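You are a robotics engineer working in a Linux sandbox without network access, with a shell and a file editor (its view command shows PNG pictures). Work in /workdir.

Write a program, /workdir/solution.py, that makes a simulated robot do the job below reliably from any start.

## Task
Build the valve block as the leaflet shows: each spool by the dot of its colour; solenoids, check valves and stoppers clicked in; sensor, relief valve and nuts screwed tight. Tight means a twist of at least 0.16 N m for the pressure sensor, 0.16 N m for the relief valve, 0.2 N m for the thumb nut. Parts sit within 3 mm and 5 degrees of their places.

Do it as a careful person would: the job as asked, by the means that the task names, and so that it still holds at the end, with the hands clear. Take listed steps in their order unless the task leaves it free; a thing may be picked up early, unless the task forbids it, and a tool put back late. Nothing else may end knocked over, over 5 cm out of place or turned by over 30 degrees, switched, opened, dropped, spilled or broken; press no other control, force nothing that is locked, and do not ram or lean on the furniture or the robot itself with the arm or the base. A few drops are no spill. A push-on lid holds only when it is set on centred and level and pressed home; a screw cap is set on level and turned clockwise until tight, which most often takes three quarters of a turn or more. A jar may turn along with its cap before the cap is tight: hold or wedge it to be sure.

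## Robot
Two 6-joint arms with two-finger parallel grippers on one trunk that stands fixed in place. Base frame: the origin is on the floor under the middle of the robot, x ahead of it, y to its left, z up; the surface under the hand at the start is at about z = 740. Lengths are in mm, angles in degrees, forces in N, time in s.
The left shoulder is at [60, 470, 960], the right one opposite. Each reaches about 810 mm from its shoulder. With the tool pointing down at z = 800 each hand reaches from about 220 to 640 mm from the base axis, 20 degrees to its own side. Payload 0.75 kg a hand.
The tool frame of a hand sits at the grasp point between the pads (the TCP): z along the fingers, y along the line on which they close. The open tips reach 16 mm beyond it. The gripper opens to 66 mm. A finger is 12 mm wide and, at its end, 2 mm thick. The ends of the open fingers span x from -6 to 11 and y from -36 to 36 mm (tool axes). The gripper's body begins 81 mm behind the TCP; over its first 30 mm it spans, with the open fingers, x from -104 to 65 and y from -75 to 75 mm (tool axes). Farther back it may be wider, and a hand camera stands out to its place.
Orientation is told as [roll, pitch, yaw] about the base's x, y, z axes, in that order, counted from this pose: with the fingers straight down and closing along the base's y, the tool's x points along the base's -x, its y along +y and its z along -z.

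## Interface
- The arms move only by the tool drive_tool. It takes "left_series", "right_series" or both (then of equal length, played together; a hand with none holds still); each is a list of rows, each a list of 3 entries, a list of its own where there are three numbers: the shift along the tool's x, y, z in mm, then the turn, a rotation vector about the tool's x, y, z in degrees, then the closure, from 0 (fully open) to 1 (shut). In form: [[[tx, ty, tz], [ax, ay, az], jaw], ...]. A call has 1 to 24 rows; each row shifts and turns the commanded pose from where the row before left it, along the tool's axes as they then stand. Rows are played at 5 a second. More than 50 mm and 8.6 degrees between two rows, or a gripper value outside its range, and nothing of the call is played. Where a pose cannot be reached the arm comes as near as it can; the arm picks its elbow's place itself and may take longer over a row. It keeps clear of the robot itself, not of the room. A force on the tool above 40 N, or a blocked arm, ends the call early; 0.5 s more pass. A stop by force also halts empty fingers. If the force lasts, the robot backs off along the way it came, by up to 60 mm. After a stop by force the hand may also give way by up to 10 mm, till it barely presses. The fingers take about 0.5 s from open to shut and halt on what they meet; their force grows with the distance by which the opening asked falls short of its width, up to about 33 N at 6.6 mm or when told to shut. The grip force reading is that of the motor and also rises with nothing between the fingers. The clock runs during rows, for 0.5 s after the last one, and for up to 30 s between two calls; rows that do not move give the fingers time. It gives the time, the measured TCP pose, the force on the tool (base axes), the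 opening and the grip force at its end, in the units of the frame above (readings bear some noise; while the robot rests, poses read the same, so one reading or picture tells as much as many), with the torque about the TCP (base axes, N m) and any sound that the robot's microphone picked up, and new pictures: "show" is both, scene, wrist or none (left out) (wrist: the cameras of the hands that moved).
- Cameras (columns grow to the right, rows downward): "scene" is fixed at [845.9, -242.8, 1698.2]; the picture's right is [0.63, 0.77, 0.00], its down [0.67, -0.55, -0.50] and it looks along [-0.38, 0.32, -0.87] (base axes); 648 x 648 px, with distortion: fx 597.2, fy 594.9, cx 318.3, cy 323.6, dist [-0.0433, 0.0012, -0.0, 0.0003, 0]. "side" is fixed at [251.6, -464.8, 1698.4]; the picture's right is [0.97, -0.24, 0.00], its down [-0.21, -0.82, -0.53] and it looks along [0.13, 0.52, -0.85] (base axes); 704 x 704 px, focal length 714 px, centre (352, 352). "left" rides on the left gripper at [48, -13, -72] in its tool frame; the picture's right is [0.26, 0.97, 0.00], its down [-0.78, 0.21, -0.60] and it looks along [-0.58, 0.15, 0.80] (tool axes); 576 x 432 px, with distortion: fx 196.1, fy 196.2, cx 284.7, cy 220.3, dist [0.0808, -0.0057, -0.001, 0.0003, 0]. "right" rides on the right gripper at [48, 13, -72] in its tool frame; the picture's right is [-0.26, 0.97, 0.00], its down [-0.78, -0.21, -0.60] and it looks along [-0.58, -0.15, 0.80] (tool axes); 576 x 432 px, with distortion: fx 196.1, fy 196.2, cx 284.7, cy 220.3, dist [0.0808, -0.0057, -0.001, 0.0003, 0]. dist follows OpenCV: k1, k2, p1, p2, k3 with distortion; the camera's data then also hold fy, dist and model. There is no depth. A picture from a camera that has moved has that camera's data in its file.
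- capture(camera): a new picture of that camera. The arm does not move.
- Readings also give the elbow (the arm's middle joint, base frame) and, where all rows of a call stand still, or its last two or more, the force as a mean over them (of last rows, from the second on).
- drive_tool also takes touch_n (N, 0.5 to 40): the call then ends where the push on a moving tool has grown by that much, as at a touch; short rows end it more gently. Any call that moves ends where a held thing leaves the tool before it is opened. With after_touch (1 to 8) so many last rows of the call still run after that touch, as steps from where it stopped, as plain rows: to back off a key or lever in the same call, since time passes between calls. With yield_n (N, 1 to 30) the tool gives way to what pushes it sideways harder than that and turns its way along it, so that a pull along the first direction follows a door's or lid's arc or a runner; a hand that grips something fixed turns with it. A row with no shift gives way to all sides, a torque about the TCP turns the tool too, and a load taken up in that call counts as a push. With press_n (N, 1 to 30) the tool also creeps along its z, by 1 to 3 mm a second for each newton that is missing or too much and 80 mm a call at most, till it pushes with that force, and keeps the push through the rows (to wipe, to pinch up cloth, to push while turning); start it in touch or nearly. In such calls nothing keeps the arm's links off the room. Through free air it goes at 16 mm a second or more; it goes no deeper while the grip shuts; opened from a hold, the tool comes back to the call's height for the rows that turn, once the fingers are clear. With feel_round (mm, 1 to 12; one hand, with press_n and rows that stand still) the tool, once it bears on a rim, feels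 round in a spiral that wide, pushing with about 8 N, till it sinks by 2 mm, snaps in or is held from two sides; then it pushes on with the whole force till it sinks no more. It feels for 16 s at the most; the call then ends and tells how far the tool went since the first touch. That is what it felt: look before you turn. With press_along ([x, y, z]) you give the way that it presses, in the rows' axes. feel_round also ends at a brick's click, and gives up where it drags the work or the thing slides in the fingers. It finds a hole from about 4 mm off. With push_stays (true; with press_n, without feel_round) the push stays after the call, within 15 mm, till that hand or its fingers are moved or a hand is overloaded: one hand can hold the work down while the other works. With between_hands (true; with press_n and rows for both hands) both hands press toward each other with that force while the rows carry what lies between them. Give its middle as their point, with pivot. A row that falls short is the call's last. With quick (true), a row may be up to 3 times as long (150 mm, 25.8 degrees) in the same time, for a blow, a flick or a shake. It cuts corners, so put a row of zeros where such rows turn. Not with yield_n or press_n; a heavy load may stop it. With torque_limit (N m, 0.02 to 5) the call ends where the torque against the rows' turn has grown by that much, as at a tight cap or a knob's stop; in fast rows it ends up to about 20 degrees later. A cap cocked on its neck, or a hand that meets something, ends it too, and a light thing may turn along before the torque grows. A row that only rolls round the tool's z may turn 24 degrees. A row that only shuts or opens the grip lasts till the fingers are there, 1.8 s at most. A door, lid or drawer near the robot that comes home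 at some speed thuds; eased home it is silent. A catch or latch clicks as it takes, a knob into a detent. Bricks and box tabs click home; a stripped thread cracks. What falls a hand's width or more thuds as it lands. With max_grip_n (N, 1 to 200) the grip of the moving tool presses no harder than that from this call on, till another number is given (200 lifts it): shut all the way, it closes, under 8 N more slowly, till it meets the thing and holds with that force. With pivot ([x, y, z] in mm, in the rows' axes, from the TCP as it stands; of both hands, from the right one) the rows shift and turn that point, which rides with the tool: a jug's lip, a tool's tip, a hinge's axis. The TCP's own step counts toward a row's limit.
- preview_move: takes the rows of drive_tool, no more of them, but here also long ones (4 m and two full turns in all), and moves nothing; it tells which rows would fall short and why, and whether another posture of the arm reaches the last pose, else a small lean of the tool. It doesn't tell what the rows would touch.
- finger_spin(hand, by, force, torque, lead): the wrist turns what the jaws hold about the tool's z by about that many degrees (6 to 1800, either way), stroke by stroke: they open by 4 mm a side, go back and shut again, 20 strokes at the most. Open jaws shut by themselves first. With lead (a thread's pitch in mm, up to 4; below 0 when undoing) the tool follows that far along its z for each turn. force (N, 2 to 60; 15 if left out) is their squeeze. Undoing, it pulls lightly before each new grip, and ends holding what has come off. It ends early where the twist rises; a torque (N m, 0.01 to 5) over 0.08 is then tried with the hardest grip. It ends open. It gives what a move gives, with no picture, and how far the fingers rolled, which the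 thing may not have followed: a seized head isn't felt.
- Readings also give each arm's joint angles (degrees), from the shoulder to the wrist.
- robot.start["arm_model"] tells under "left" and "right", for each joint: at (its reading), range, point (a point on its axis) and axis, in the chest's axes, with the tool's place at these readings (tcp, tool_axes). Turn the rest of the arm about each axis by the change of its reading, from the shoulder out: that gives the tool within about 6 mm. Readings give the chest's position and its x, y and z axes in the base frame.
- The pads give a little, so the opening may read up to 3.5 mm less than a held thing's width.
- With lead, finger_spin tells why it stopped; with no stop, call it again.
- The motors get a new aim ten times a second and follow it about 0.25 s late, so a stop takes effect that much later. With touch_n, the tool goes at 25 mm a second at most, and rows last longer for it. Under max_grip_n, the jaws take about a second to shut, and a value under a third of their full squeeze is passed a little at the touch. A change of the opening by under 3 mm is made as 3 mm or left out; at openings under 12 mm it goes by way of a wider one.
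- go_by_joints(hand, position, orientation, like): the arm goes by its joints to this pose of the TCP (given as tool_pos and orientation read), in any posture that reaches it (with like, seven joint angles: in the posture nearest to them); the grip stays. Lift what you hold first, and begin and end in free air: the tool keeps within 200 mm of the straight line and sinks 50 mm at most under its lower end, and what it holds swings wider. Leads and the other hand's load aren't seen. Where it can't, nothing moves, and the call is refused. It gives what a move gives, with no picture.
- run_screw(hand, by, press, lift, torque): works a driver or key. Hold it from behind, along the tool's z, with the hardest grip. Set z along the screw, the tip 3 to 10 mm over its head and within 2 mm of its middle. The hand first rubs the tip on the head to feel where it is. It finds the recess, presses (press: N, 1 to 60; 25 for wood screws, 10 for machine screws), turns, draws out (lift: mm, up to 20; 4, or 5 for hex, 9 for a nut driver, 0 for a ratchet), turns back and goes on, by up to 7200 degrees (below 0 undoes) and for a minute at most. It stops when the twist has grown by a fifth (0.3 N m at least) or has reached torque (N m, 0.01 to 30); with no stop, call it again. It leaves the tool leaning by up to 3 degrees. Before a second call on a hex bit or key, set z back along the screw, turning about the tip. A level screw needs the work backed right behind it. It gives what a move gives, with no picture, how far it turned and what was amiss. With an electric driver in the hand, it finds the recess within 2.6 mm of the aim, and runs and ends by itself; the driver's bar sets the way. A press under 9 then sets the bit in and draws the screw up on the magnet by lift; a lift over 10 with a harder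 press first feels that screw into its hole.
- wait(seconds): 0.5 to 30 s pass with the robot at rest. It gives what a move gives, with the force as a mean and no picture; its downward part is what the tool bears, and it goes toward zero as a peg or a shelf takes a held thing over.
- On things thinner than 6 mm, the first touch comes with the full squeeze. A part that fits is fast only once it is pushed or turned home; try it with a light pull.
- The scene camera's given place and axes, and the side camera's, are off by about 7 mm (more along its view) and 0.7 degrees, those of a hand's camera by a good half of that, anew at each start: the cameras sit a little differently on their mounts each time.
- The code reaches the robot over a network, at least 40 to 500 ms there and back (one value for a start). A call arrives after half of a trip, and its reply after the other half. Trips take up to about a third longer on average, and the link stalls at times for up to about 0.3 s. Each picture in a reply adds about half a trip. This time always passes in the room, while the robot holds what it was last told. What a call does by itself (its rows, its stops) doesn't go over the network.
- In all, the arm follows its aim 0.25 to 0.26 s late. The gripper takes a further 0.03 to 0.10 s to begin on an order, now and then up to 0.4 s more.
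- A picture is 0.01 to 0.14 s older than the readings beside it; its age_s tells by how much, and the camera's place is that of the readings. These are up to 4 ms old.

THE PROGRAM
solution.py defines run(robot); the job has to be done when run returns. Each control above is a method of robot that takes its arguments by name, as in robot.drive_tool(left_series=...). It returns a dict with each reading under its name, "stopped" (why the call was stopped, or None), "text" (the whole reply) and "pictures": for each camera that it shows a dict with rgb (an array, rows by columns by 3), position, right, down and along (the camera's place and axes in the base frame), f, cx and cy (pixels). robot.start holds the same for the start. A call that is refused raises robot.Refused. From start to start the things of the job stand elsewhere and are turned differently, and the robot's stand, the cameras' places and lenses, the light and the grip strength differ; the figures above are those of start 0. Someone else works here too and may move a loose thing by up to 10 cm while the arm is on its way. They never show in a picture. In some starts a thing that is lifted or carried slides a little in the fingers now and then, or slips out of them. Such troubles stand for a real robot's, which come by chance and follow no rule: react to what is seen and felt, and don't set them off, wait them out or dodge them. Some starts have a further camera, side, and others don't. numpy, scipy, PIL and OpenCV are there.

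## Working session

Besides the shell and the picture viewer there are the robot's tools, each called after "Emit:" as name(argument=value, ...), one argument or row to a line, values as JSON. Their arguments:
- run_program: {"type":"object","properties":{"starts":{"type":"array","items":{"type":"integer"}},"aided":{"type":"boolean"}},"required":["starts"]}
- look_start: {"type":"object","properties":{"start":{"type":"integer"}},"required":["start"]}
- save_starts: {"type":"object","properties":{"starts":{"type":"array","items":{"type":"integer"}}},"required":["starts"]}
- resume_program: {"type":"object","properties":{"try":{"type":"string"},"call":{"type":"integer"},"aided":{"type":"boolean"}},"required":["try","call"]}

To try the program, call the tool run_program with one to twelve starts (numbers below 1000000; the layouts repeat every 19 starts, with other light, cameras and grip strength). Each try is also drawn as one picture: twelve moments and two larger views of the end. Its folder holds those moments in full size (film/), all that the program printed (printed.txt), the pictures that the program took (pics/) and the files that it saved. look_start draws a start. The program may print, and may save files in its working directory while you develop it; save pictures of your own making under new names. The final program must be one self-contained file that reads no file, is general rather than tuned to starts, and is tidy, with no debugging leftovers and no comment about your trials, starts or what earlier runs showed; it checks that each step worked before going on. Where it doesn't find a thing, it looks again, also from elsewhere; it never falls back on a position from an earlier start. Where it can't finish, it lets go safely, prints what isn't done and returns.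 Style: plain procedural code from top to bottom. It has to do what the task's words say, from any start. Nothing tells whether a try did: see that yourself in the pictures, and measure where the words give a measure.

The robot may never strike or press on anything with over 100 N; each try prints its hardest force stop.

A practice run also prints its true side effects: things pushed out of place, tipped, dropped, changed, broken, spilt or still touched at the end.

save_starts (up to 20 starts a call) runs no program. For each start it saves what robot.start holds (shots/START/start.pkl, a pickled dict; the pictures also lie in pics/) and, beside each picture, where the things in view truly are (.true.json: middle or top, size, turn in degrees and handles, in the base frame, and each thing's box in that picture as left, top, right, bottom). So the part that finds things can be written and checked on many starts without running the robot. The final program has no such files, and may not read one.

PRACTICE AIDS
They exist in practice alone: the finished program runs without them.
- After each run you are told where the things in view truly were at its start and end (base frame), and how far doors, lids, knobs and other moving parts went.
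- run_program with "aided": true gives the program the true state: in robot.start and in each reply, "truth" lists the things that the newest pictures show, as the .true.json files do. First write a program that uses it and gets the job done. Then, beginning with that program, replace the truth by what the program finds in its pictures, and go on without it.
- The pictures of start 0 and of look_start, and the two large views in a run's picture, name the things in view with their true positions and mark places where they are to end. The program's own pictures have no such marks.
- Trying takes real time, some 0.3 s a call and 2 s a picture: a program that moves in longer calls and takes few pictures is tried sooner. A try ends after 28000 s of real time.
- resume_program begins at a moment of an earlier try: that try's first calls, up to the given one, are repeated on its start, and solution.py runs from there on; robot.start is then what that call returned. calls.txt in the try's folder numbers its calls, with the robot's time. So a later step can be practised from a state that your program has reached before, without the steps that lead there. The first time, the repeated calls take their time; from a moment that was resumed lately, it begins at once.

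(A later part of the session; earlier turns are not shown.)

```bash
cd /workdir && cat src/30_fixtures.py src/35_bench.py
```

```text
# ---------------------------------------------------------------- pictures

def make_view(picture, camera):
    """A picture with its camera's data, placed by the present calibration."""
    u, _, v = np.linalg.svd(np.array([picture["right"], picture["down"], picture["along"]], float).T)
    view = {"camera": camera, "rgb": np.ascontiguousarray(picture["rgb"]), "time": STATE["time"],
            "f": np.array([picture["f"], picture.get("fy", picture["f"])], float),
            "centre": np.array([picture["cx"], picture["cy"]], float),
            "dist": np.array(picture.get("dist", np.zeros(5)), float),
            "told": (np.array(picture["position"], float), u @ v),
            "read": {hand: arm["read"].copy() for hand, arm in ARM.items()},
            "width": {hand: arm["width"] for hand, arm in ARM.items()}}
    place_view(view)
    return view


def place_view(view):
    camera = view["camera"]
    if camera in SIDE:
        view["p"], view["axes"] = camera_pose(camera, view["read"][camera], ARM[camera]["error"])
    else:
        error = STATE["camera error"][camera]
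        view["p"], view["axes"] = view["told"][0] + error[:3], turn(error[3:]) @ view["told"][1]
    view["hidden"] = hidden_pixels(view)
    view.pop("evidence", None)


def outline(view, points, widen=0):
    """A mask of the pixels that the convex body round some points covers."""
    mask = np.zeros(view["rgb"].shape[:2], np.uint8)
    c = (points - view["p"]) @ view["axes"]
    uv = pixels(view, c[c[:, 2] > 0.3 * np.linalg.norm(c, axis=1)])
    if len(uv) > 2:
        hull = cv2.convexHull(uv.round().astype(np.int32))
        cv2.fillConvexPoly(mask, hull, 1)
        if widen:
            cv2.polylines(mask, [hull], True, 1, 2 * widen)
    return mask


def hidden_pixels(view):
    """The pixels that show the robot itself."""
    hidden = 0
    for hand, arm in ARM.items():
        elbow, wrist, p, axes = arm_points(hand, view["read"][hand] + arm["error"][:6])
        for finger in finger_points(view["width"][hand]):
            hidden = hidden | outline(view, p + finger[finger[:, 2] > -65] @ axes.T, 3 if arm["calibrated"] else 14)
        if hand != view["camera"]:
            hidden = hidden | outline(view, p + body_points(hand) @ axes.T, 3)
            ball = np.vstack([ring(8), UP, -UP]) * 50
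            for ends in ((STATE["shoulder"][hand], elbow), (elbow, wrist)):
                hidden = hidden | outline(view, np.vstack([end + ball for end in ends]))
    return hidden


def unseen(view, uv):
    return sample(view["hidden"], uv, 1) > 0


# ---------------------------------------------------------------- fixtures and calibration

def mark_points(name, count, scale=1.0, extra=0.0):
    marks = FIXTURES[name]["marks"]
    return (marks * [1, 1, 0])[:, None] + ring(count)[None] * (marks[:, 2] * scale + extra)[:, None, None]


def log_green(view):
    if "log green" not in view:
        view["log green"] = np.log(cv2.GaussianBlur(view["rgb"][..., 1].astype(np.float32), (0, 0), 0.7) + 10)
    return view["log green"]


def find_fixture(view, name):
    """Looks over the whole bench for a fixture's pattern of marks. Gives the match and its pose."""
    step, z = 2.0, TABLE_Z + FIXTURES[name]["top"]
    xs, ys = np.arange(150, 900, step), np.arange(-800, 800, step)
    grid = np.stack(np.meshgrid(xs, ys, [z], indexing="ij"), -1)[:, :, 0]
    uv = project(view, grid)
    flat = sample(log_green(view), uv)
    pale = sample(cv2.GaussianBlur(view["rgb"].min(2), (0, 0), 0.7), uv).astype(np.float32)
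    pale = np.clip(pale / np.percentile(pale[pale > 0], 97), 0, 0.8)
    contrast = {}
    for radius in np.unique(FIXTURES[name]["marks"][:, 2].round()):
        around = np.zeros((21, 21), np.uint8)
        around[tuple((10 + ring(12)[:, :2].T * (radius + 4) / step).round().astype(int))] = 1
        inside = cv2.GaussianBlur(flat, (0, 0), radius / step / 3)
        level = np.clip(cv2.erode(flat, around) - inside, 0, 0.35) * cv2.erode(pale, around) ** 2
        contrast[radius] = cv2.dilate(level, np.ones((3, 3))) / (0.35 * 0.64)
    best = (0.0, None)
    corners = np.array([[1, 1], [1, -1], [-1, 1], [-1, -1]]) * (np.array(FIXTURES[name]["half"]) - 6)
    for yaw in np.arange(-30, 31, 2.0):
        total, face = 0, 0
        for mark in FIXTURES[name]["marks"]:
            shift = np.round(about(2, yaw)[:2, :2] @ mark[:2] / step).astype(int)
            total = total + np.roll(contrast[mark[2].round()], -shift, (0, 1))
        for corner in corners:
            face = face + np.roll(pale, -np.round(about(2, yaw)[:2, :2] @ corner / step).astype(int), (0, 1)) / 3.2
        total = cv2.GaussianBlur(total * face ** 2, (0, 0), 0.8) / len(FIXTURES[name]["marks"])
        at = np.unravel_index(total.argmax(), total.shape)
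        if total[at] > best[0]:
            best = (float(total[at]), np.append(grid[at], yaw))
    return best


def catch_fixture(view, name, degrees):
    """Turns and shifts a view's camera until the fixture's marks fall on dark spots of the picture."""
    image, marks = log_green(view), len(FIXTURES[name]["marks"])
    points = np.concatenate([mark_points(name, 4, 0.5), mark_points(name, 8, 1.0, 3.0)], 1)
    c = (on_fixture(name, points).reshape(-1, 3) - view["p"]) @ view["axes"]

    def score(x):
        uv = pixels(view, (c - x[:, None, 3:]) @ turn(x[:, :3])).reshape(len(x), marks, 12, 2)
        value, out = sample(image, uv), unseen(view, uv).any(2)
        step = np.sort(value[..., 4:], 2)[..., :4].mean(2) - value[..., :4].mean(2)
        return (np.clip(step, -0.1, 0.4) * ~out).sum(1)

    pans, rolls = np.arange(-degrees, degrees + 0.1, 1.0), np.arange(-2, 3) * degrees / 3.5
    x = np.stack(np.meshgrid(pans, pans, rolls, [0], [0], [0]), -1).reshape(-1, 6)
    x = x[np.argsort(-score(x))[:12]]
    random = np.random.default_rng(0)
    distance = np.linalg.norm(c, axis=1).mean()
    for size in (1.0, 1.0, 0.7, 0.7, 0.5, 0.5, 0.3, 0.2):
        jump = random.normal(size=(len(x), 30, 6)) * [0.6, 0.6, 1.2, 5, 5, 5] * size
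        jump[..., :2] += np.degrees(jump[..., [4, 3]] * [1, -1] / distance)
        jump[:, 0] = 0
        tried = x[:, None] + jump
        scores = score(tried.reshape(-1, 6)).reshape(len(x), -1)
        x = tried[np.arange(len(x)), scores.argmax(1)]
    x = x[scores.max(1).argmax()]
    return view["p"] + view["axes"] @ x[3:], view["axes"] @ turn(x[:3])


def mark_edges(view, name, reach):
    """Points on the rims of a fixture's marks, each with the edge found near it and the rim's normal there."""
    points = on_fixture(name, mark_points(name, 24))
    uv = project(view, points)
    along = np.roll(uv, -1, 1) - np.roll(uv, 1, 1)
    normal = unit(along[..., ::-1] * [1, -1])
    normal *= np.sign(((uv - uv.mean(1, keepdims=True)) * normal).sum(-1, keepdims=True))
    offsets = np.arange(-reach - 1, reach + 1.01, 0.25)
    line = uv[:, :, None] + normal[:, :, None] * offsets[:, None]
    green = sample(view["rgb"][..., 1].astype(np.float32), line)
    slope = ndimage.gaussian_filter1d(green, 2.5, axis=2, order=1)[..., 4:-4]
    k = slope.argmax(2)
    inner = np.clip(k, 1, slope.shape[2] - 2)
    a, b, c = (np.take_along_axis(slope, (inner + d)[..., None], 2)[..., 0] for d in (-1, 0, 1))
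    offset = offsets[inner + 4] + 0.125 * (a - c) / np.minimum(a - 2 * b + c, -1e-6)
    outer = green[..., -3:].mean(2)
    good = ((k == inner) & (b > 0.012 * outer) & ~unseen(view, line).any(2)
            & (np.linalg.norm(along, axis=2).min(1, keepdims=True) > 0.7))
    if good.any():
        good &= outer > 0.55 * np.percentile(outer[good], 75)
    return points[good], (uv + normal * offset[..., None])[good], normal[good], np.nonzero(good)[0]


def fit_fixture(view, name, start, spread, reaches):
    """The camera pose that puts a fixture's marks on their edges in the picture, with its certainty."""
    trial = dict(view)
    trial["p"], trial["axes"] = start
    prior, x = np.diag(1 / np.repeat(spread, 3) ** 2), np.zeros(6)
    for reach in reaches:
        points, found, normal, mark = mark_edges(trial, name, reach)
        if len(points) < 30:
            return None
        for _ in range(3):
            tried = x + np.vstack([np.zeros(6), np.eye(6) * 0.01])
            c = (points - start[0] - tried[:, None, :3]) @ (turn(tried[:, 3:]) @ start[1])
            miss = ((pixels(view, c) - found) * normal).sum(2)
            slope = (miss[1:] - miss[0]).T / 0.01
            weight = 1 / (1 + (miss[0] / (0.25 * reach)) ** 2)
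            information = slope.T @ (slope * weight[:, None])
            x = x - np.linalg.solve(information + prior, slope.T @ (weight * miss[0]) + prior @ x)
        trial["p"], trial["axes"] = start[0] + x[:3], turn(x[3:]) @ start[1]
    hits = np.bincount(mark[np.abs(miss[0]) < 0.6], minlength=len(FIXTURES[name]["marks"]))
    return {"p": trial["p"], "axes": trial["axes"], "information": information, "marks": int((hits >= 13).sum()),
            "points": int(hits.sum())}


def sight(view, name, degrees):
    """Measures a view against a fixture and keeps that for the calibration. Tells whether it worked."""
    if degrees > 2:
        fit = fit_fixture(view, name, catch_fixture(view, name, degrees), (30.0, 8.0), (4, 3, 2, 2))
    else:
        fit = fit_fixture(view, name, (view["p"], view["axes"]), (4.0, 1.5), (4, 3, 2, 2))
    if fit is None or fit["marks"] < (7 if name == "block" else 4):
        return False
    pose, frame = STATE["fixture"][name], about(2, STATE["fixture"][name][3])
    scatter = np.linalg.inv(fit["information"] + np.eye(6) * 1e-4) * 1.5 + np.diag(np.repeat([0.25, 0.06], 3) ** 2)
    STATE["sightings"].append({"camera": view["camera"], "read": view["read"].get(view["camera"]), "told": view["told"], "fixture": name,
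                               "p": frame.T @ (fit["p"] - pose[:3]), "axes": frame.T @ fit["axes"],
                               "weight": np.linalg.cholesky(np.linalg.inv(scatter)).T})
    return True


def calibrate():
    """Fits the arms' joint and camera errors and the fixtures' places to all sightings."""
    cameras, names = list(STATE["camera error"]), list(STATE["fixture"])
    x = np.concatenate([ARM[hand]["error"] for hand in SIDE] + [STATE["camera error"][c] for c in cameras]
                       + [STATE["fixture"][n] for n in names])
    first = 24 + 6 * len(cameras)
    spread = np.concatenate([[1.5, 1.0, 1.0, 4, 3, 4, 5, 5, 5, 0.4, 0.4, 0.4]] * 2
                            + [[8, 8, 10, 0.7, 0.7, 0.7]] * len(cameras) + [[200, 200, 1.0, 20]] * len(names))
    expected = np.append(np.zeros(first), x[first:])
    expected[first + 2::4] = [TABLE_Z + FIXTURES[n]["top"] for n in names]

    def misses(x):
        out = []
        for seen in STATE["sightings"]:
            if seen["camera"] in SIDE:
                at = 12 * list(SIDE).index(seen["camera"])
                p, axes = camera_pose(seen["camera"], seen["read"], x[:, at:at + 12])
            else:
                at = 24 + 6 * cameras.index(seen["camera"])
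                p, axes = seen["told"][0] + x[:, at:at + 3], turn(x[:, at + 3:at + 6]) @ seen["told"][1]
            pose = x[:, first + 4 * names.index(seen["fixture"]):][:, :4]
            frame = about(2, pose[:, 3])
            miss = np.hstack([p - pose[:, :3] - apply(frame, seen["p"]), turn_vector(axes @ back(frame @ seen["axes"]))])
            out.append(miss @ seen["weight"].T)
        return np.stack(out, 1)

    for scale in (1e3, 30, 10, 5, 4, 4):
        miss = misses(x + np.vstack([np.zeros(len(x)), np.eye(len(x)) * 0.01]))
        slope = (miss[1:] - miss[0]).reshape(len(x), -1).T / 0.01
        weight = np.repeat(1 / (1 + (miss[0] ** 2).sum(1) / scale ** 2), 6)
        information = slope.T @ (slope * weight[:, None]) + np.diag(spread ** -2.0)
        x = x - np.linalg.solve(information, slope.T @ (weight * miss[0].ravel()) + (x - expected) / spread ** 2)
    for k, hand in enumerate(SIDE):
        ARM[hand]["error"] = x[12 * k:12 * k + 12].copy()
    for k, camera in enumerate(cameras):
        STATE["camera error"][camera] = x[24 + 6 * k:30 + 6 * k].copy()
    for k, name in enumerate(names):
        STATE["fixture"][name] = x[first + 4 * k:first + 4 * k + 4].copy()
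    STATE["scatter"] = np.linalg.inv(information)
    return np.linalg.norm(miss[0], axis=1)


def begin(robot):
    start = robot.start
    STATE.clear()
    STATE.update({"robot": robot, "fixture": {}, "sightings": [], "gain": {}, "stirred": [], "loose": [], "fitted": [],
                  "camera error": {camera: np.zeros(6) for camera in start["pictures"] if camera not in SIDE},
                  "shoulder": {hand: np.array([0.0, 0.0, start["chest position"][2]]) + start["arm_model"][hand]["point"][1]
                               for hand in SIDE}})
    for hand in SIDE:
        ARM[hand] = {"error": np.zeros(12), "jaw": 0.0, "held": None, "calibrated": False, "lag": LAG.copy()}
    take_readings(start)
    for arm in ARM.values():
        arm.update(order=arm["read"].copy(), aim=arm["read"].copy(), way=np.zeros(6))


# ---------------------------------------------------------------- colours and the bench

def bench_grid(step):
    block = STATE["fixture"]["block"]
    xs, ys = np.arange(block[0] - 320, block[0] + 480, step), np.arange(block[1] - 800, block[1] + 800, step)
    return np.stack(np.meshgrid(xs, ys, [TABLE_Z], indexing="ij"), -1)[:, :, 0]


def balance_colours(views):
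    """Finds each camera's colour gains from the mat round the block."""
    grid = bench_grid(12).reshape(-1, 3)
    grid = grid[(np.abs(grid[:, :2] - STATE["fixture"]["block"][:2]) < [200, 550]).all(1)]
    for camera in {view["camera"] for view in views}:
        seen = []
        for view in views:
            if view["camera"] == camera:
                uv = project(view, grid)
                seen.append(sample(view["rgb"], uv[in_picture(view, uv, 2) & ~unseen(view, uv)]) + 1.0)
        seen = np.concatenate(seen + [MAT_RGB[None]])
        green = seen[:, 1] / np.maximum(seen[:, 0], 0.9 * seen[:, 2]) * (seen[:, 1] > 50)
        STATE["gain"][camera] = MAT_RGB / np.median(seen[green >= np.percentile(green, 95) - 0.07], 0)


def likelihoods(view):
    """Log likelihood of each pixel under each colour."""
    if "colour table" not in STATE:
        red, blue, level = np.meshgrid(np.arange(80) * 0.03 - 0.9, np.arange(90) * 0.03 - 1.6, np.arange(32) * 0.1 + 2.5,
                                       indexing="ij")
        STATE["colour table"] = np.array([
            10 * (-np.log(su * sw * (high - low)) - 4 * np.log(1 + (((red - u) / su) ** 2 + ((blue - w) / sw) ** 2) / 6)
                  - 3 * np.log(1 + ((level - np.clip(level, low, high)) / 0.2) ** 2)).ravel()
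            for u, su, w, sw, low, high in COLOURS.values()]).round().astype(np.int16)
    smooth = cv2.GaussianBlur(view["rgb"].astype(np.float32), (0, 0), 0.6)
    r, g, b = cv2.split(cv2.log(smooth * STATE["gain"][view["camera"]].astype(np.float32) + 10))
    code = ((np.clip((r - g + 0.915) / 0.03, 0, 79).astype(np.int32) * 90 + np.clip((b - g + 1.615) / 0.03, 0, 89).astype(np.int32)) * 32
            + np.clip((np.maximum(np.maximum(r, g), b) - 2.45) / 0.1, 0, 31).astype(np.int32))
    return STATE["colour table"].take(code, 1)


def box_points(pose, half):
    edge = np.linspace(-1, 1, 7)
    rim = np.array([(x, y, 0) for x in edge for y in edge if max(abs(x), abs(y)) == 1]) * np.append(half, 0)
    top = pose[:3] + rim @ about(2, pose[3]).T
    return np.vstack([top, top * [1, 1, 0] + UP * TABLE_Z])


def leaflet_points(pose, local):
    return np.append(pose[..., :2], pose[..., :1] * 0 + TABLE_Z, -1)[..., None, :] + local @ back(about(2, pose[..., 2]))


def evidence(view):
    """For each colour, how much more a pixel looks like it than like the bare scene there: -100 to 100."""
    if "evidence" not in view:
        like = likelihoods(view)
        coarse = np.stack(np.meshgrid(*(np.arange(0, size, 4.0) + 1.5 for size in like.shape[:0:-1])), -1)
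        spot = on_level(view, coarse, TABLE_Z)[..., :2]
        low, high = STATE["bench"]
        bench = cv2.resize(((spot > low) & (spot < high)).all(-1).astype(np.uint8), like.shape[:0:-1], interpolation=0)
        if "leaflet" in STATE:
            corners = np.array([(x, y * LEAFLET_HALF, z) for y in np.linspace(-1, 1, 7)
                                for x, z in ((0, 0), (LEAFLET_LEAN / 2, LEAFLET_HEIGHT / 2), (LEAFLET_LEAN, LEAFLET_HEIGHT), (LEAFLET_DEPTH, 0))])
            bench[outline(view, leaflet_points(STATE["leaflet"], corners), 4) > 0] = 0
        front = on_fixture("block", [(x, y, z) for y in (-85, -30, 30, 85) for x, z in ((-48, -15), (-48, -45), (-64, -45))])
        ground = {"tray": 1 - bench, "steel": 1 - bench, "black": 1 - bench, "red": 0 * bench, "blue": 0 * bench}
        for pose, half, colour in fixed_boxes():
            covered = outline(view, box_points(pose, half), 2)
            for name in {"tray": ("tray",), "steel": ("steel", "black", "tray"), "black": ("black",)}[colour]:
                ground[name] = ground[name] | covered
        for y in BORE_Y:
            covered = outline(view, on_fixture("block", ring(8) * 6 + [DOT_X, y, 0]), 2)
            ground["red"], ground["blue"] = ground["red"] | covered, ground["blue"] | covered
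        bare = np.maximum(like[0], -40)
        for name, covered in ground.items():
            bare = np.where(covered, np.maximum(bare, like[CLASSES.index(name)]), bare)
        rival = np.maximum(like.max(0) - 25, bare)
        view["evidence"] = np.clip(3 * (like - rival), -100, 100).astype(np.int8)
        view["bench"] = bench & ~outline(view, front, 2) if view["p"][0] < front[:, 0].max() else bench
    return view["evidence"]


def mat_pixels(view):
    """1 where a pixel looks like the mat, -1 where it doesn't, 0 where the robot hides it."""
    like = likelihoods(view)
    return np.where(view["hidden"], 0, np.sign(like[0] - like[1:].max(0))).astype(np.float32)


def find_bench(views):
    """Finds the mat's extent, the cells where it was seen bare, and the leaflet's stand."""
    grid, mats = bench_grid(6), [mat_pixels(view) for view in views]
    votes = np.array([sample(mat, project(view, grid)) * (rays(view, project(view, grid))[..., 2] < -0.35) for view, mat in zip(views, mats)])
    bare = (votes > 0.5).sum(0) > 0.3 * (votes < -0.5).sum(0)
    labels, _ = ndimage.label(ndimage.binary_opening(bare, np.ones((4, 4))))
    mat = labels == np.bincount(labels[labels > 0]).argmax()
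    rows, columns = (np.nonzero(mat.sum(k) > 0.2 * mat.sum(k).max())[0] for k in (1, 0))
    STATE["bench"] = (grid[rows[0], columns[0], :2], grid[rows[-1], columns[-1], :2])

    across = np.linspace(-1, 1, 9) * (LEAFLET_HALF - 6)
    card = np.array([(h * LEAFLET_LEAN, y, h * LEAFLET_HEIGHT) for h in (0.02, 0.1, 0.5, 0.95) for y in across])
    round_it = np.array([(x, y, 0) for x in (-6, -25) for y in across]
                        + [(x, side * (LEAFLET_HALF + y), 0) for x in (3, 20) for y in (6, 20) for side in (1, -1)])
    sign = np.append(-np.ones(len(card)), np.ones(len(round_it)))

    def score(poses):
        points = leaflet_points(poses, np.vstack([card, round_it]))
        return sum(sample(mat, project(view, points)) @ sign for view, mat in zip(views, mats))

    block = STATE["fixture"]["block"]
    poses = np.stack(np.meshgrid(block[0] + np.arange(110, 380, 22), block[1] + np.arange(-300, 301, 50), np.arange(-24, 25, 8)), -1)
    poses = poses.reshape(-1, 3)
    random = np.random.default_rng(0)
    for size in (1, 1, 0.5, 0.5, 0.25, 0.15):
        poses = poses[np.argsort(-score(poses))[:6]]
        poses = np.vstack([poses, (poses + random.normal(size=(25, 6, 3)) * [10, 25, 4] * size).reshape(-1, 3)])
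    STATE["leaflet"] = poses[score(poses).argmax()]
    STATE["heights"] = height_map()
```

```bash
cd /workdir && cat src/40_parts.py
```

```text
# ---------------------------------------------------------------- the shape of the parts

def stack(kind):
    """Lower ends, upper ends, radii and colours of a part's cylinders; heights count from its middle."""
    key = ("stack", kind)
    if key not in STATE:
        tops, radii, colours = zip(*SHAPES[kind]["stack"])
        tops = np.array(tops, float)
        STATE[key] = (np.append(0, tops[:-1]) - tops[-1] / 2, tops - tops[-1] / 2, np.array(radii, float),
                      np.array([CLASSES.index(colour) for colour in colours]))
    return STATE[key]


def half_length(kind):
    return SHAPES[kind]["stack"][-1][0] / 2


def frames(kind, p, axis, eye):
    """For parts seen from an eye: axes toward the eye (up for the strap), sideways and along, and the angle of view."""
    toward = unit(eye - p) if kind != "strap" else UP
    along = (toward * axis).sum(-1, keepdims=True)
    front = unit(toward - along * axis + 1e-7 * cross(axis, np.array([0.3, 0.5, 0.8])))
    return np.stack([front, cross(axis, front), axis + 0 * front], -2), np.degrees(np.arccos(np.clip(along[..., 0], -1, 1)))


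def cast_strap(part, origin, directions):
    frame = frames("strap", part["p"], part["axis"], None)[0]
    start, way = (origin - part["p"]) @ frame.T, directions @ frame.T + 1e-9
    distance = (np.linspace(-0.5, 0.5, 7) * STRAP_THICKNESS - start[..., :1]) / way[..., :1]
    side, along = (np.abs(start[..., k, None] + distance * way[..., k, None]) for k in (1, 2))
    solid = np.hypot(np.maximum(side - 4, 0), np.maximum(along - 97, 0)) < 11
    for y, radius in STRAP_HOLES:
        solid &= np.hypot(side, along - y) > radius
    distance = np.where(solid, distance, np.inf).min(-1)
    return distance, CLASSES.index("blue") * np.isfinite(distance)


def cast(part, origin, directions):
    """How far lines run till they meet a part (infinite if they don't), and the colour there (0 if they don't)."""
    if part["kind"] == "strap":
        return cast_strap(part, origin, directions)
    low, high, radii, colours = stack(part["kind"])
    origin = origin - part["p"]
    height, rise = origin @ part["axis"], directions @ part["axis"] + 1e-9
    start, way = origin - height[..., None] * part["axis"], directions - rise[..., None] * part["axis"]
    speed = (way * way).sum(-1) + 1e-12
    nearest = -(start * way).sum(-1) / speed
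    room = (radii ** 2 - ((start + nearest[..., None] * way) ** 2).sum(-1, keepdims=True)) / speed[..., None]
    chord = np.sqrt(np.maximum(room, 0))
    ends = [(end - height[..., None]) / rise[..., None] for end in (low, high)]
    entry = np.maximum(np.minimum(*ends), nearest[..., None] - chord)
    entry[(room <= 0) | (entry > np.minimum(np.maximum(*ends), nearest[..., None] + chord))] = np.inf
    distance, colour = entry.min(-1), colours[entry.argmin(-1)]
    met = np.isfinite(distance)
    gone = np.where(met, distance, 0)
    level, radius = height + gone * rise, np.linalg.norm(start + gone[..., None] * way, axis=-1)
    for end, hole in zip((low[0], high[-1]), SHAPES[part["kind"]]["holes"]):
        colour = np.where((np.abs(level - end) < 0.01) & (radius < hole), CLASSES.index("hole"), colour)
    return distance, colour * met


def rims(kind):
    """Points on the sharp edges of a part, in its own frame, and the edges' directions there."""
    key = ("rims", kind)
    if key not in STATE:
        points, tangents = [], []
        if kind == "strap":
            circle = ring(20)[:, [2, 0, 1]]
            flat = [circle * radius + UP * y for y, radius in STRAP_HOLES] + [circle * 11 + np.sign(circle.round(6)) * [0, 4, 97]]
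            flat += [np.array([(0, 15 * side, z) for z in np.arange(-90, 91, 7.5)]) for side in (1, -1)]
            ways = [cross(np.array([1.0, 0, 0]), circle)] * (len(flat) - 2) + [UP + 0 * flat[-1]] * 2
            points = [line + [x * STRAP_THICKNESS, 0, 0] for line in flat for x in (0.5, -0.5)]
            tangents = [way for way in ways for _ in range(2)]
        else:
            low, high, radii, _ = stack(kind)
            circles = {(round(z, 2), r) for ends in (low, high) for z, r in zip(ends, radii)}
            for z, r in sorted(circles | set(zip((low[0], high[-1]), SHAPES[kind]["holes"]))):
                circle = ring(2 * int(r * 1.2))
                points.append(circle * r + UP * z)
                tangents.append(cross(UP, circle))
        STATE[key] = np.concatenate(points), np.concatenate(tangents)
    return STATE[key]


def hull_points(part):
    return part["p"] + rims(part["kind"])[0] @ frames(part["kind"], part["p"], part["axis"], part["p"] + UP)[0]


def template(kind):
    """Points spread over the face that a part shows from each angle of view, with their colours and the area of each."""
    key = ("template", kind)
    if key not in STATE:
        part, size, rows = {"kind": kind, "p": np.zeros(3), "axis": UP}, half_length(kind) + 10, []
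        spread = (np.arange(2400)[:, None] * [0.7548777, 0.5698403] % 1 * 2 - 1) * [16, size]
        for angle in np.arange(0, 181, 10) if kind != "strap" else [90]:
            toward = about(1, angle) @ UP
            aims = spread @ np.array([[0, 1, 0], cross(toward, np.array([0.0, 1, 0]))])
            if kind == "strap":
                aims = aims[np.isfinite(cast({**part, "axis": np.array([1.0, 0, 0])}, aims[:, ::-1] + UP * 50, -UP)[0])]
                points, colour = aims + [STRAP_THICKNESS / 2, 0, 0], np.full(len(aims), CLASSES.index("blue"))
            else:
                distance, colour = cast(part, toward * 220, unit(aims - toward * 220))
                points = toward * 220 + unit(aims - toward * 220)[colour > 0] * distance[colour > 0, None]
                colour = colour[colour > 0]
            take = np.arange(110) % len(points)
            rows.append((points[take], colour[take], 64 * size * len(points) / len(spread) / len(take)))
        STATE[key] = [np.array(column * (19 // len(rows))) for column in zip(*rows)]
    return STATE[key]


def part_edges(part, view):
    """Points on a part's outline and on the borders between its colours: place, pixel, normal, colours in and out."""
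    frame = frames(part["kind"], part["p"], part["axis"], view["p"])[0]
    away = (view["p"] - part["p"]) @ frame[0]
    points, tangents = ([a] for a in rims(part["kind"]))
    for low, high, radius, _ in zip(*stack(part["kind"])):
        for side in (1, -1) if away > radius and part["kind"] != "strap" else ():
            z = np.arange(low + 1.2, high - 0.5, 2.5)[:, None]
            points.append(np.array([radius / away, side * np.sqrt(1 - (radius / away) ** 2), 0]) * radius + UP * z)
            tangents.append(UP + 0 * z)
    points, tangents = part["p"] + np.concatenate(points) @ frame, np.concatenate(tangents) @ frame
    line = points - view["p"]
    across = unit(cross(line, tangents))
    reach, colour = cast(part, view["p"], unit(line + np.array([-0.15, 0.15, -1.3, 1.3])[:, None, None] * across))
    keep = ((reach[:2].min(0) > np.linalg.norm(line, axis=1) - 1.5) & (colour[0] != colour[1])
            & (colour[:2] == colour[2:]).all(0))
    flip = np.where((colour[:2] == CLASSES.index("hole")).any(0) & (colour[:2] > 0).all(0), colour[0] == CLASSES.index("hole"), reach[3] < reach[2])
    points, tangents, across, colour, flip = points[keep], tangents[keep], across[keep], colour[:2, keep], flip[keep]
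    uv, ahead, beside = project(view, points + 0.1 * np.array([0 * across, tangents, np.where(flip[:, None], -across, across)]))
    normal = unit((ahead - uv)[:, ::-1] * [1, -1])
    normal *= np.sign(((beside - uv) * normal).sum(1, keepdims=True))
    return (points, uv, normal) + tuple(np.where(flip, colour[::-1], colour))


# ---------------------------------------------------------------- finding the parts

def pixel_index(view, uv):
    """Flat indices of the pixels nearest to places in a picture."""
    height, width = view["rgb"].shape[:2]
    return (np.minimum(np.maximum(uv[..., 1] + 0.5, 0), height - 1).astype(np.int32) * width
            + np.minimum(np.maximum(uv[..., 0] + 0.5, 0), width - 1).astype(np.int32))


def part_pixels(view, part):
    points = hull_points(part)
    along = (points - part["p"]) @ part["axis"]
    if part["kind"] == "strap":
        return outline(view, points, 1)
    mask = 0
    for low, high, radius, _ in zip(*stack(part["kind"])):
        thin = np.linalg.norm(points - part["p"] - along[:, None] * part["axis"], axis=1) < radius + 0.1
        mask = mask | outline(view, points[thin & (along > low - 0.1) & (along < high + 0.1)], 1)
    return mask


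def free_pixels(view, others):
    """The pixels that are taken neither by the robot nor by the other parts."""
    taken = view["hidden"].copy()
    taken[[0, -1]] = taken[:, [0, -1]] = 1
    for part in others:
        if in_picture(view, project(view, part["p"]), -150):
            taken |= part_pixels(view, part)
    view["free"] = taken == 0
    return view


def match(kind, p, axis, views):
    """For many poses of a part: the area that the views show in its colours, and the area that they could show."""
    points, colours, areas = template(kind)
    shown = possible = 0
    for view in views:
        frame, angle = frames(kind, p, axis, view["p"])
        row = np.round(angle / 10).astype(int)
        world = (p[:, None] + points[row] @ frame).astype(np.float32)
        index = pixel_index(view, project(view, world))
        free = view["free"].take(index) & (world[..., 2] > height_at(STATE["heights"], world) - 1)
        value = evidence(view).take(colours[row] * view["free"].size + index)
        weight = free * np.where(colours == CLASSES.index("steel"), 0.4, 1.0)[row] * areas[row, None]
        shown, possible = shown + (weight * value).sum(1) / 100, possible + weight.sum(1)
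    return shown / len(views), possible / len(views)


def gap_below(kind, p, axis):
    """How far parts in these poses float above the table and fixtures; negative where they sink into them."""
    if kind == "strap":
        under = p[:, None] + axis[:, None] * np.arange(-100, 101, 8.0)[:, None] - UP * STRAP_THICKNESS / 2
    else:
        low, high, radii, _ = stack(kind)
        down = unit(axis * axis[:, 2:] - UP + 1e-6)
        along = np.linspace(low, high, 3).T
        under = p[:, None, None] + axis[:, None, None] * along[..., None] + down[:, None, None] * radii[:, None, None]
        under = under.reshape(len(p), -1, 3)
    return (under[..., 2] - height_at(STATE["heights"], under)).min(1)


def oddness(kind, p, axis):
    """How unlikely it is that parts rest in these poses, from 0 up."""
    gap = gap_below(kind, p, axis)
    pocket = (axis[:, 2] > 0.98) & (height_at(STATE["heights"], p) > TABLE_Z + 14)
    gap = np.where(pocket & (gap < 0), np.minimum(gap + 14, 0), gap)
    tilt = np.degrees(np.arccos(np.clip(np.abs(axis[:, 2]), 0, 1)))
    return (np.minimum(np.abs(gap) / 25, 1.5) + np.minimum(np.minimum(tilt, 90 - tilt) / 150, 0.1)
            + 0.05 * (axis[:, 2] < -0.5))


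def best_views(views, p, count):
    """The views that show a place best."""
    around, rated = p + np.vstack([ring(4) * 9, UP * 8]), []
    for k, view in enumerate(views):
        uv = project(view, around)
        if in_picture(view, uv, 2).any() and view["time"] >= stirred(p):
            seen = (in_picture(view, uv, 2) & ~unseen(view, uv) & in_sight(STATE["heights"], around, view["p"])).mean()
            if seen > 0.5:
                rated.append((np.linalg.norm(view["p"] - p) / view["f"][0] / seen ** 3, k))
    return [views[k] for coarse, k in sorted(rated)[:count] if coarse < 3.2]


def stirred(p):
    """The last time at which things are known to have moved near a place."""
    return max([time for place, time in STATE["stirred"] if np.linalg.norm(place[:2] - p[:2]) < 45], default=-1.0)


def climb(kind, p, axis, views, sizes):
    """Random search from the best of some poses of a part. Gives the part with its merit."""
    random, area = np.random.default_rng(0), template(kind)[2].mean() * 110
    turning = 150 / half_length(kind)
    for size in tuple(sizes) + (0,):
        shown, possible = match(kind, p, axis, views)
        merit = shown - 0.5 * area * oddness(kind, p, axis)
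        best = np.argsort(-merit)[:3]
        if size:
            p, axis = np.repeat(p[best], 14, 0), np.repeat(axis[best], 14, 0)
            jump = random.normal(size=(2, len(p), 3)) * size * (np.arange(len(p)) % 14 > 0)[:, None]
            jump[:, 1::2, 2] = 0
            jump[1, 1::2] *= np.abs(axis[1::2, 2:]) < 0.99
            p, axis = p + jump[0] * 2.5, unit(axis + jump[1] * np.radians(turning))
    k = best[0]
    return {"kind": kind, "p": p[k], "axis": axis[k], "merit": merit[k], "share": merit[k] / max(possible[k], 0.3 * area)}


def guesses(kind, colour, view, pixel):
    """Poses of a part in which its piece of some colour lies behind a pixel."""
    low, high, radii, colours = stack(kind)
    along = np.average((low + high) / 2, weights=(high - low) * radii * (colours == colour))
    axes = np.vstack([UP, -UP, ring(16), unit(ring(10) + UP * 0.7)]) if kind != "strap" else ring(72)[:36]
    ray = rays(view, pixel)
    places = view["p"] + ray * ((TABLE_Z + np.arange(4, 100, 4.0) - view["p"][2]) / min(ray[2], -0.05))[:, None]
    p, axes = (places[:, None] - along * axes).reshape(-1, 3), np.tile(axes, (len(places), 1))
    if kind == "strap":
        p, axes = (p + axes * np.arange(-60, 61, 15.0)[:, None, None]).reshape(-1, 3), np.tile(axes, (9, 1))
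    likely = oddness(kind, p, axes) < 0.24
    return p[likely], axes[likely]


def blobs(view, colours, least, most):
    """Patches of some colours that nothing explains yet: coarseness of the view there, pixel, place on the bench."""
    mask = (evidence(view)[colours].max(0) > 55) & view["free"] & (view["bench"] > 0)
    _, _, stats, middles = cv2.connectedComponentsWithStats(cv2.morphologyEx(mask.astype(np.uint8), cv2.MORPH_OPEN, np.ones((3, 3))))
    if len(stats) < 2:
        return []
    places = on_level(view, middles[1:], TABLE_Z + 18)
    scale = np.linalg.norm(places - view["p"], axis=1) / view["f"][0]
    area = stats[1:, 4] * scale ** 2
    return [(scale[k] + 60 / area[k], middles[k + 1], places[k]) for k in np.nonzero((area > least) & (area < most) & (scale < 2.6))[0]]


def explain(kinds, colours, view, pixel, place, views):
    """The parts that could lie behind a patch of colour, the likeliest first."""
    near = [view] + [other for other in best_views(views, place, 3) if other is not view][:2]
    options = []
    for kind in kinds:
        p, axes = guesses(kind, [colour for colour in colours if colour in stack(kind)[3]][0], view, pixel)
        if len(p):
            options.append(climb(kind, p, axes, near, (1,)))
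    top = max([part["merit"] for part in options], default=0)
    found = []
    for part in options:
        if part["share"] > 0.03 and part["merit"] > 0.4 * top:
            near = best_views(views, part["p"], 4) or [view]
            for way in (1, -1) if part["kind"] in ("nut", "stopper") else (1,):
                best = climb(part["kind"], part["p"][None], way * part["axis"][None], near, (1.5, 1, 0.6, 0.3))
                found.append({**best, "views": near})
    return sorted(found, key=lambda part: -part["merit"])


def find_parts(fresh, views, known, wanted):
    """Finds further parts of the wanted kinds (so many of each) among the unexplained patches of the fresh views."""
    wanted, found, doubtful = dict(wanted), [], []
    for view in views:
        free_pixels(view, known)

    def accept(part):
        wanted[part["kind"]] -= 1
        found.append(part)
        for view in views:
            if in_picture(view, project(view, part["p"]), -150):
                view["free"] &= part_pixels(view, part) == 0
        for other in doubtful:
            if np.linalg.norm(other["p"] - part["p"]) < half_length(part["kind"]) + 80:
                other.update(climb(other["kind"], other["p"][None], other["axis"][None], other["views"], ()))

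    for names, least, most in ((("blue",), 900, 1e5), (("orange",), 50, 900), (("blue",), 50, 2000), (("plum", "red"), 50, 1200),
                               (("yellow", "brass"), 50, 1500), (("black",), 170, 2500)):
        colours, tried = [CLASSES.index(name) for name in names], []
        kinds = [kind for kind in wanted if np.isin(stack(kind)[3], colours).any() and (kind == "strap") == (least > 500)]
        if not any(wanted[kind] > 0 for kind in kinds):
            continue
        seeds = [(view,) + blob for view in fresh for blob in blobs(view, colours, least, most)]
        for view, _, pixel, place in sorted(seeds, key=lambda seed: seed[1]):
            open_kinds = [kind for kind in kinds if wanted[kind] > 0]
            ray = rays(view, pixel)
            again = sum(np.linalg.norm(cross(spot - view["p"], ray)) < 14 for spot in tried)
            if not open_kinds or not view["free"].take(pixel_index(view, pixel)) or again > 1:
                continue
            options = explain(open_kinds, colours, view, pixel, place, views)
            tried.append(options[0]["p"] if options else place)
            if options and options[0]["share"] > 0.45 and len(options[0]["views"]) > 1 and not any(
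                    overlap(options[0], other) for other in known + found):
                accept(options[0])
            else:
                doubtful += options
    while doubtful:
        doubtful.sort(key=lambda part: part["merit"] * max(part["share"], 0) * (len(part["views"]) > 1 or 0.6))
        part = doubtful.pop()
        if part["share"] > 0.2 and wanted[part["kind"]] > 0 and not any(overlap(part, other) for other in known + found):
            accept(part)
    return found


def overlap(one, other):
    """Whether the cores of two parts run through each other."""
    cores = [part["p"] + part["axis"] * np.linspace(-1, 1, 15)[:, None] * (half_length(part["kind"]) - 6) for part in (one, other)]
    return np.linalg.norm(cores[0][:, None] - cores[1], axis=2).min() < 8


def found_edges(part, view, reach):
    """The edges of a part that a view shows: point, pixel found, normal and weight."""
    points, uv, normal, inner, outer = part_edges(part, view)
    offsets = np.arange(-reach - 2, reach + 2.01, 0.5)
    line = uv[:, None] + normal[:, None] * offsets[:, None]
    index, strength = pixel_index(view, line), evidence(view).reshape(len(CLASSES), -1)
    inside = (strength[inner[:, None], index] - strength[outer[:, None], index] * (outer > 0)[:, None]) / 100.0
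    step = ndimage.convolve1d(inside, [-1, -1, -1, -1, 0, 1, 1, 1, 1], axis=1)[:, 4:-4] / 4
    colour = np.sqrt(sample(view["rgb"], line).astype(np.float32))
    slope = np.linalg.norm(ndimage.gaussian_filter1d(colour, 1.2, axis=1, order=1), axis=2)[:, 4:-4]
    value = slope * np.clip(step, 0, 1) * view["free"].ravel()[index][:, 4:-4]
    k = np.clip(value.argmax(1), 1, value.shape[1] - 2)
    a, b, c = (value[np.arange(len(k)), k + d] for d in (-1, 0, 1))
    offset = offsets[k + 4] + np.clip(0.25 * (a - c) / np.minimum(a - 2 * b + c, -1e-6), -0.5, 0.5)
    free = np.take_along_axis(view["free"].ravel()[index], k[:, None] + [1, 4, 7], 1).all(1)
    good = ((b >= np.maximum(a, c)) & (b > 0.05) & free & (points[:, 2] > height_at(STATE["heights"], points) - 0.5)
            & in_sight(STATE["heights"], points + UP, view["p"]))
    return points[good], (uv + normal * offset[:, None])[good], normal[good], np.minimum(b[good] / 0.3, 1)


def fit_part(part, views, reaches, prior):
    """Moves a part onto its edges in the views. The prior gives further misses for trial places and axes."""
    p, axis, steps = part["p"], part["axis"], np.vstack([np.zeros(5), np.eye(5) * 0.01])
    for reach in reaches:
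        scales = [np.linalg.norm(view["p"] - p) / view["f"][0] for view in views]
        edges = [found_edges({**part, "p": p, "axis": axis}, view, np.ceil(max(reach / scale, 1.5)))
                 for view, scale in zip(views, scales)]
        across, x = np.array(square_to(axis)), np.zeros(5)
        for _ in range(3):
            tried = x + steps
            turns = turn(tried[:, 3:] @ across)
            misses = [prior(p + tried[:, :3], turns @ axis)]
            weights = [np.ones(misses[0].shape[1])]
            for view, scale, (points, found, normal, weight) in zip(views, scales, edges):
                moved = p + tried[:, None, :3] + (points - p) @ back(turns)
                misses.append(((project(view, moved) - found) * normal).sum(2) * scale)
                weights.append(weight / (1 + (misses[-1][0] / max(0.25 * reach, 0.5 * scale)) ** 2)
                               * 25 / max(weight.sum(), 25) / (0.2 + 0.6 * scale) ** 2)
            miss, weight = np.hstack(misses), np.concatenate(weights)
            slope = (miss[1:] - miss[0]).T / 0.01
            information = slope.T @ (slope * weight[:, None]) + np.diag([0.02] * 3 + [0.004] * 2)
            x = x - np.linalg.solve(information, slope.T @ (weight * miss[0]))
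        p, axis = p + x[:3], turn(x[3:] @ across) @ axis
    return {**part, "p": p, "axis": axis, "scatter": np.linalg.inv(information)}


def refine(part, views):
    """The exact pose of a resting part. One that nearly stands or lies level is taken to do so."""
    kind = part["kind"]

    def resting(weight, level):
        def prior(p, axis):
            tilt = np.degrees(axis[:, :2] if abs(axis[0, 2]) > 0.7 else axis[:, 2:])
            gap = gap_below(kind, p[:1], axis[:1]) + p[:, 2] - p[0, 2]
            return np.column_stack([tilt * level, gap * weight * (abs(gap[0]) < 5)])
        return prior

    part = fit_part(part, views, (4, 2.5, 1.5), resting(0.4, 0.03))
    tilt = angle_between(part["axis"], UP)
    if min(tilt, abs(tilt - 90), 180 - tilt) < min(110 / half_length(kind), 8):
        part = fit_part(part, views, (1.5,), resting(0.7, 2.0))
    shown, possible = match(kind, part["p"][None], part["axis"][None], views)
    return {**part, "share": shown[0] / max(possible[0], 1.0), "seen": possible[0] / (template(kind)[2].mean() * 110)}
```

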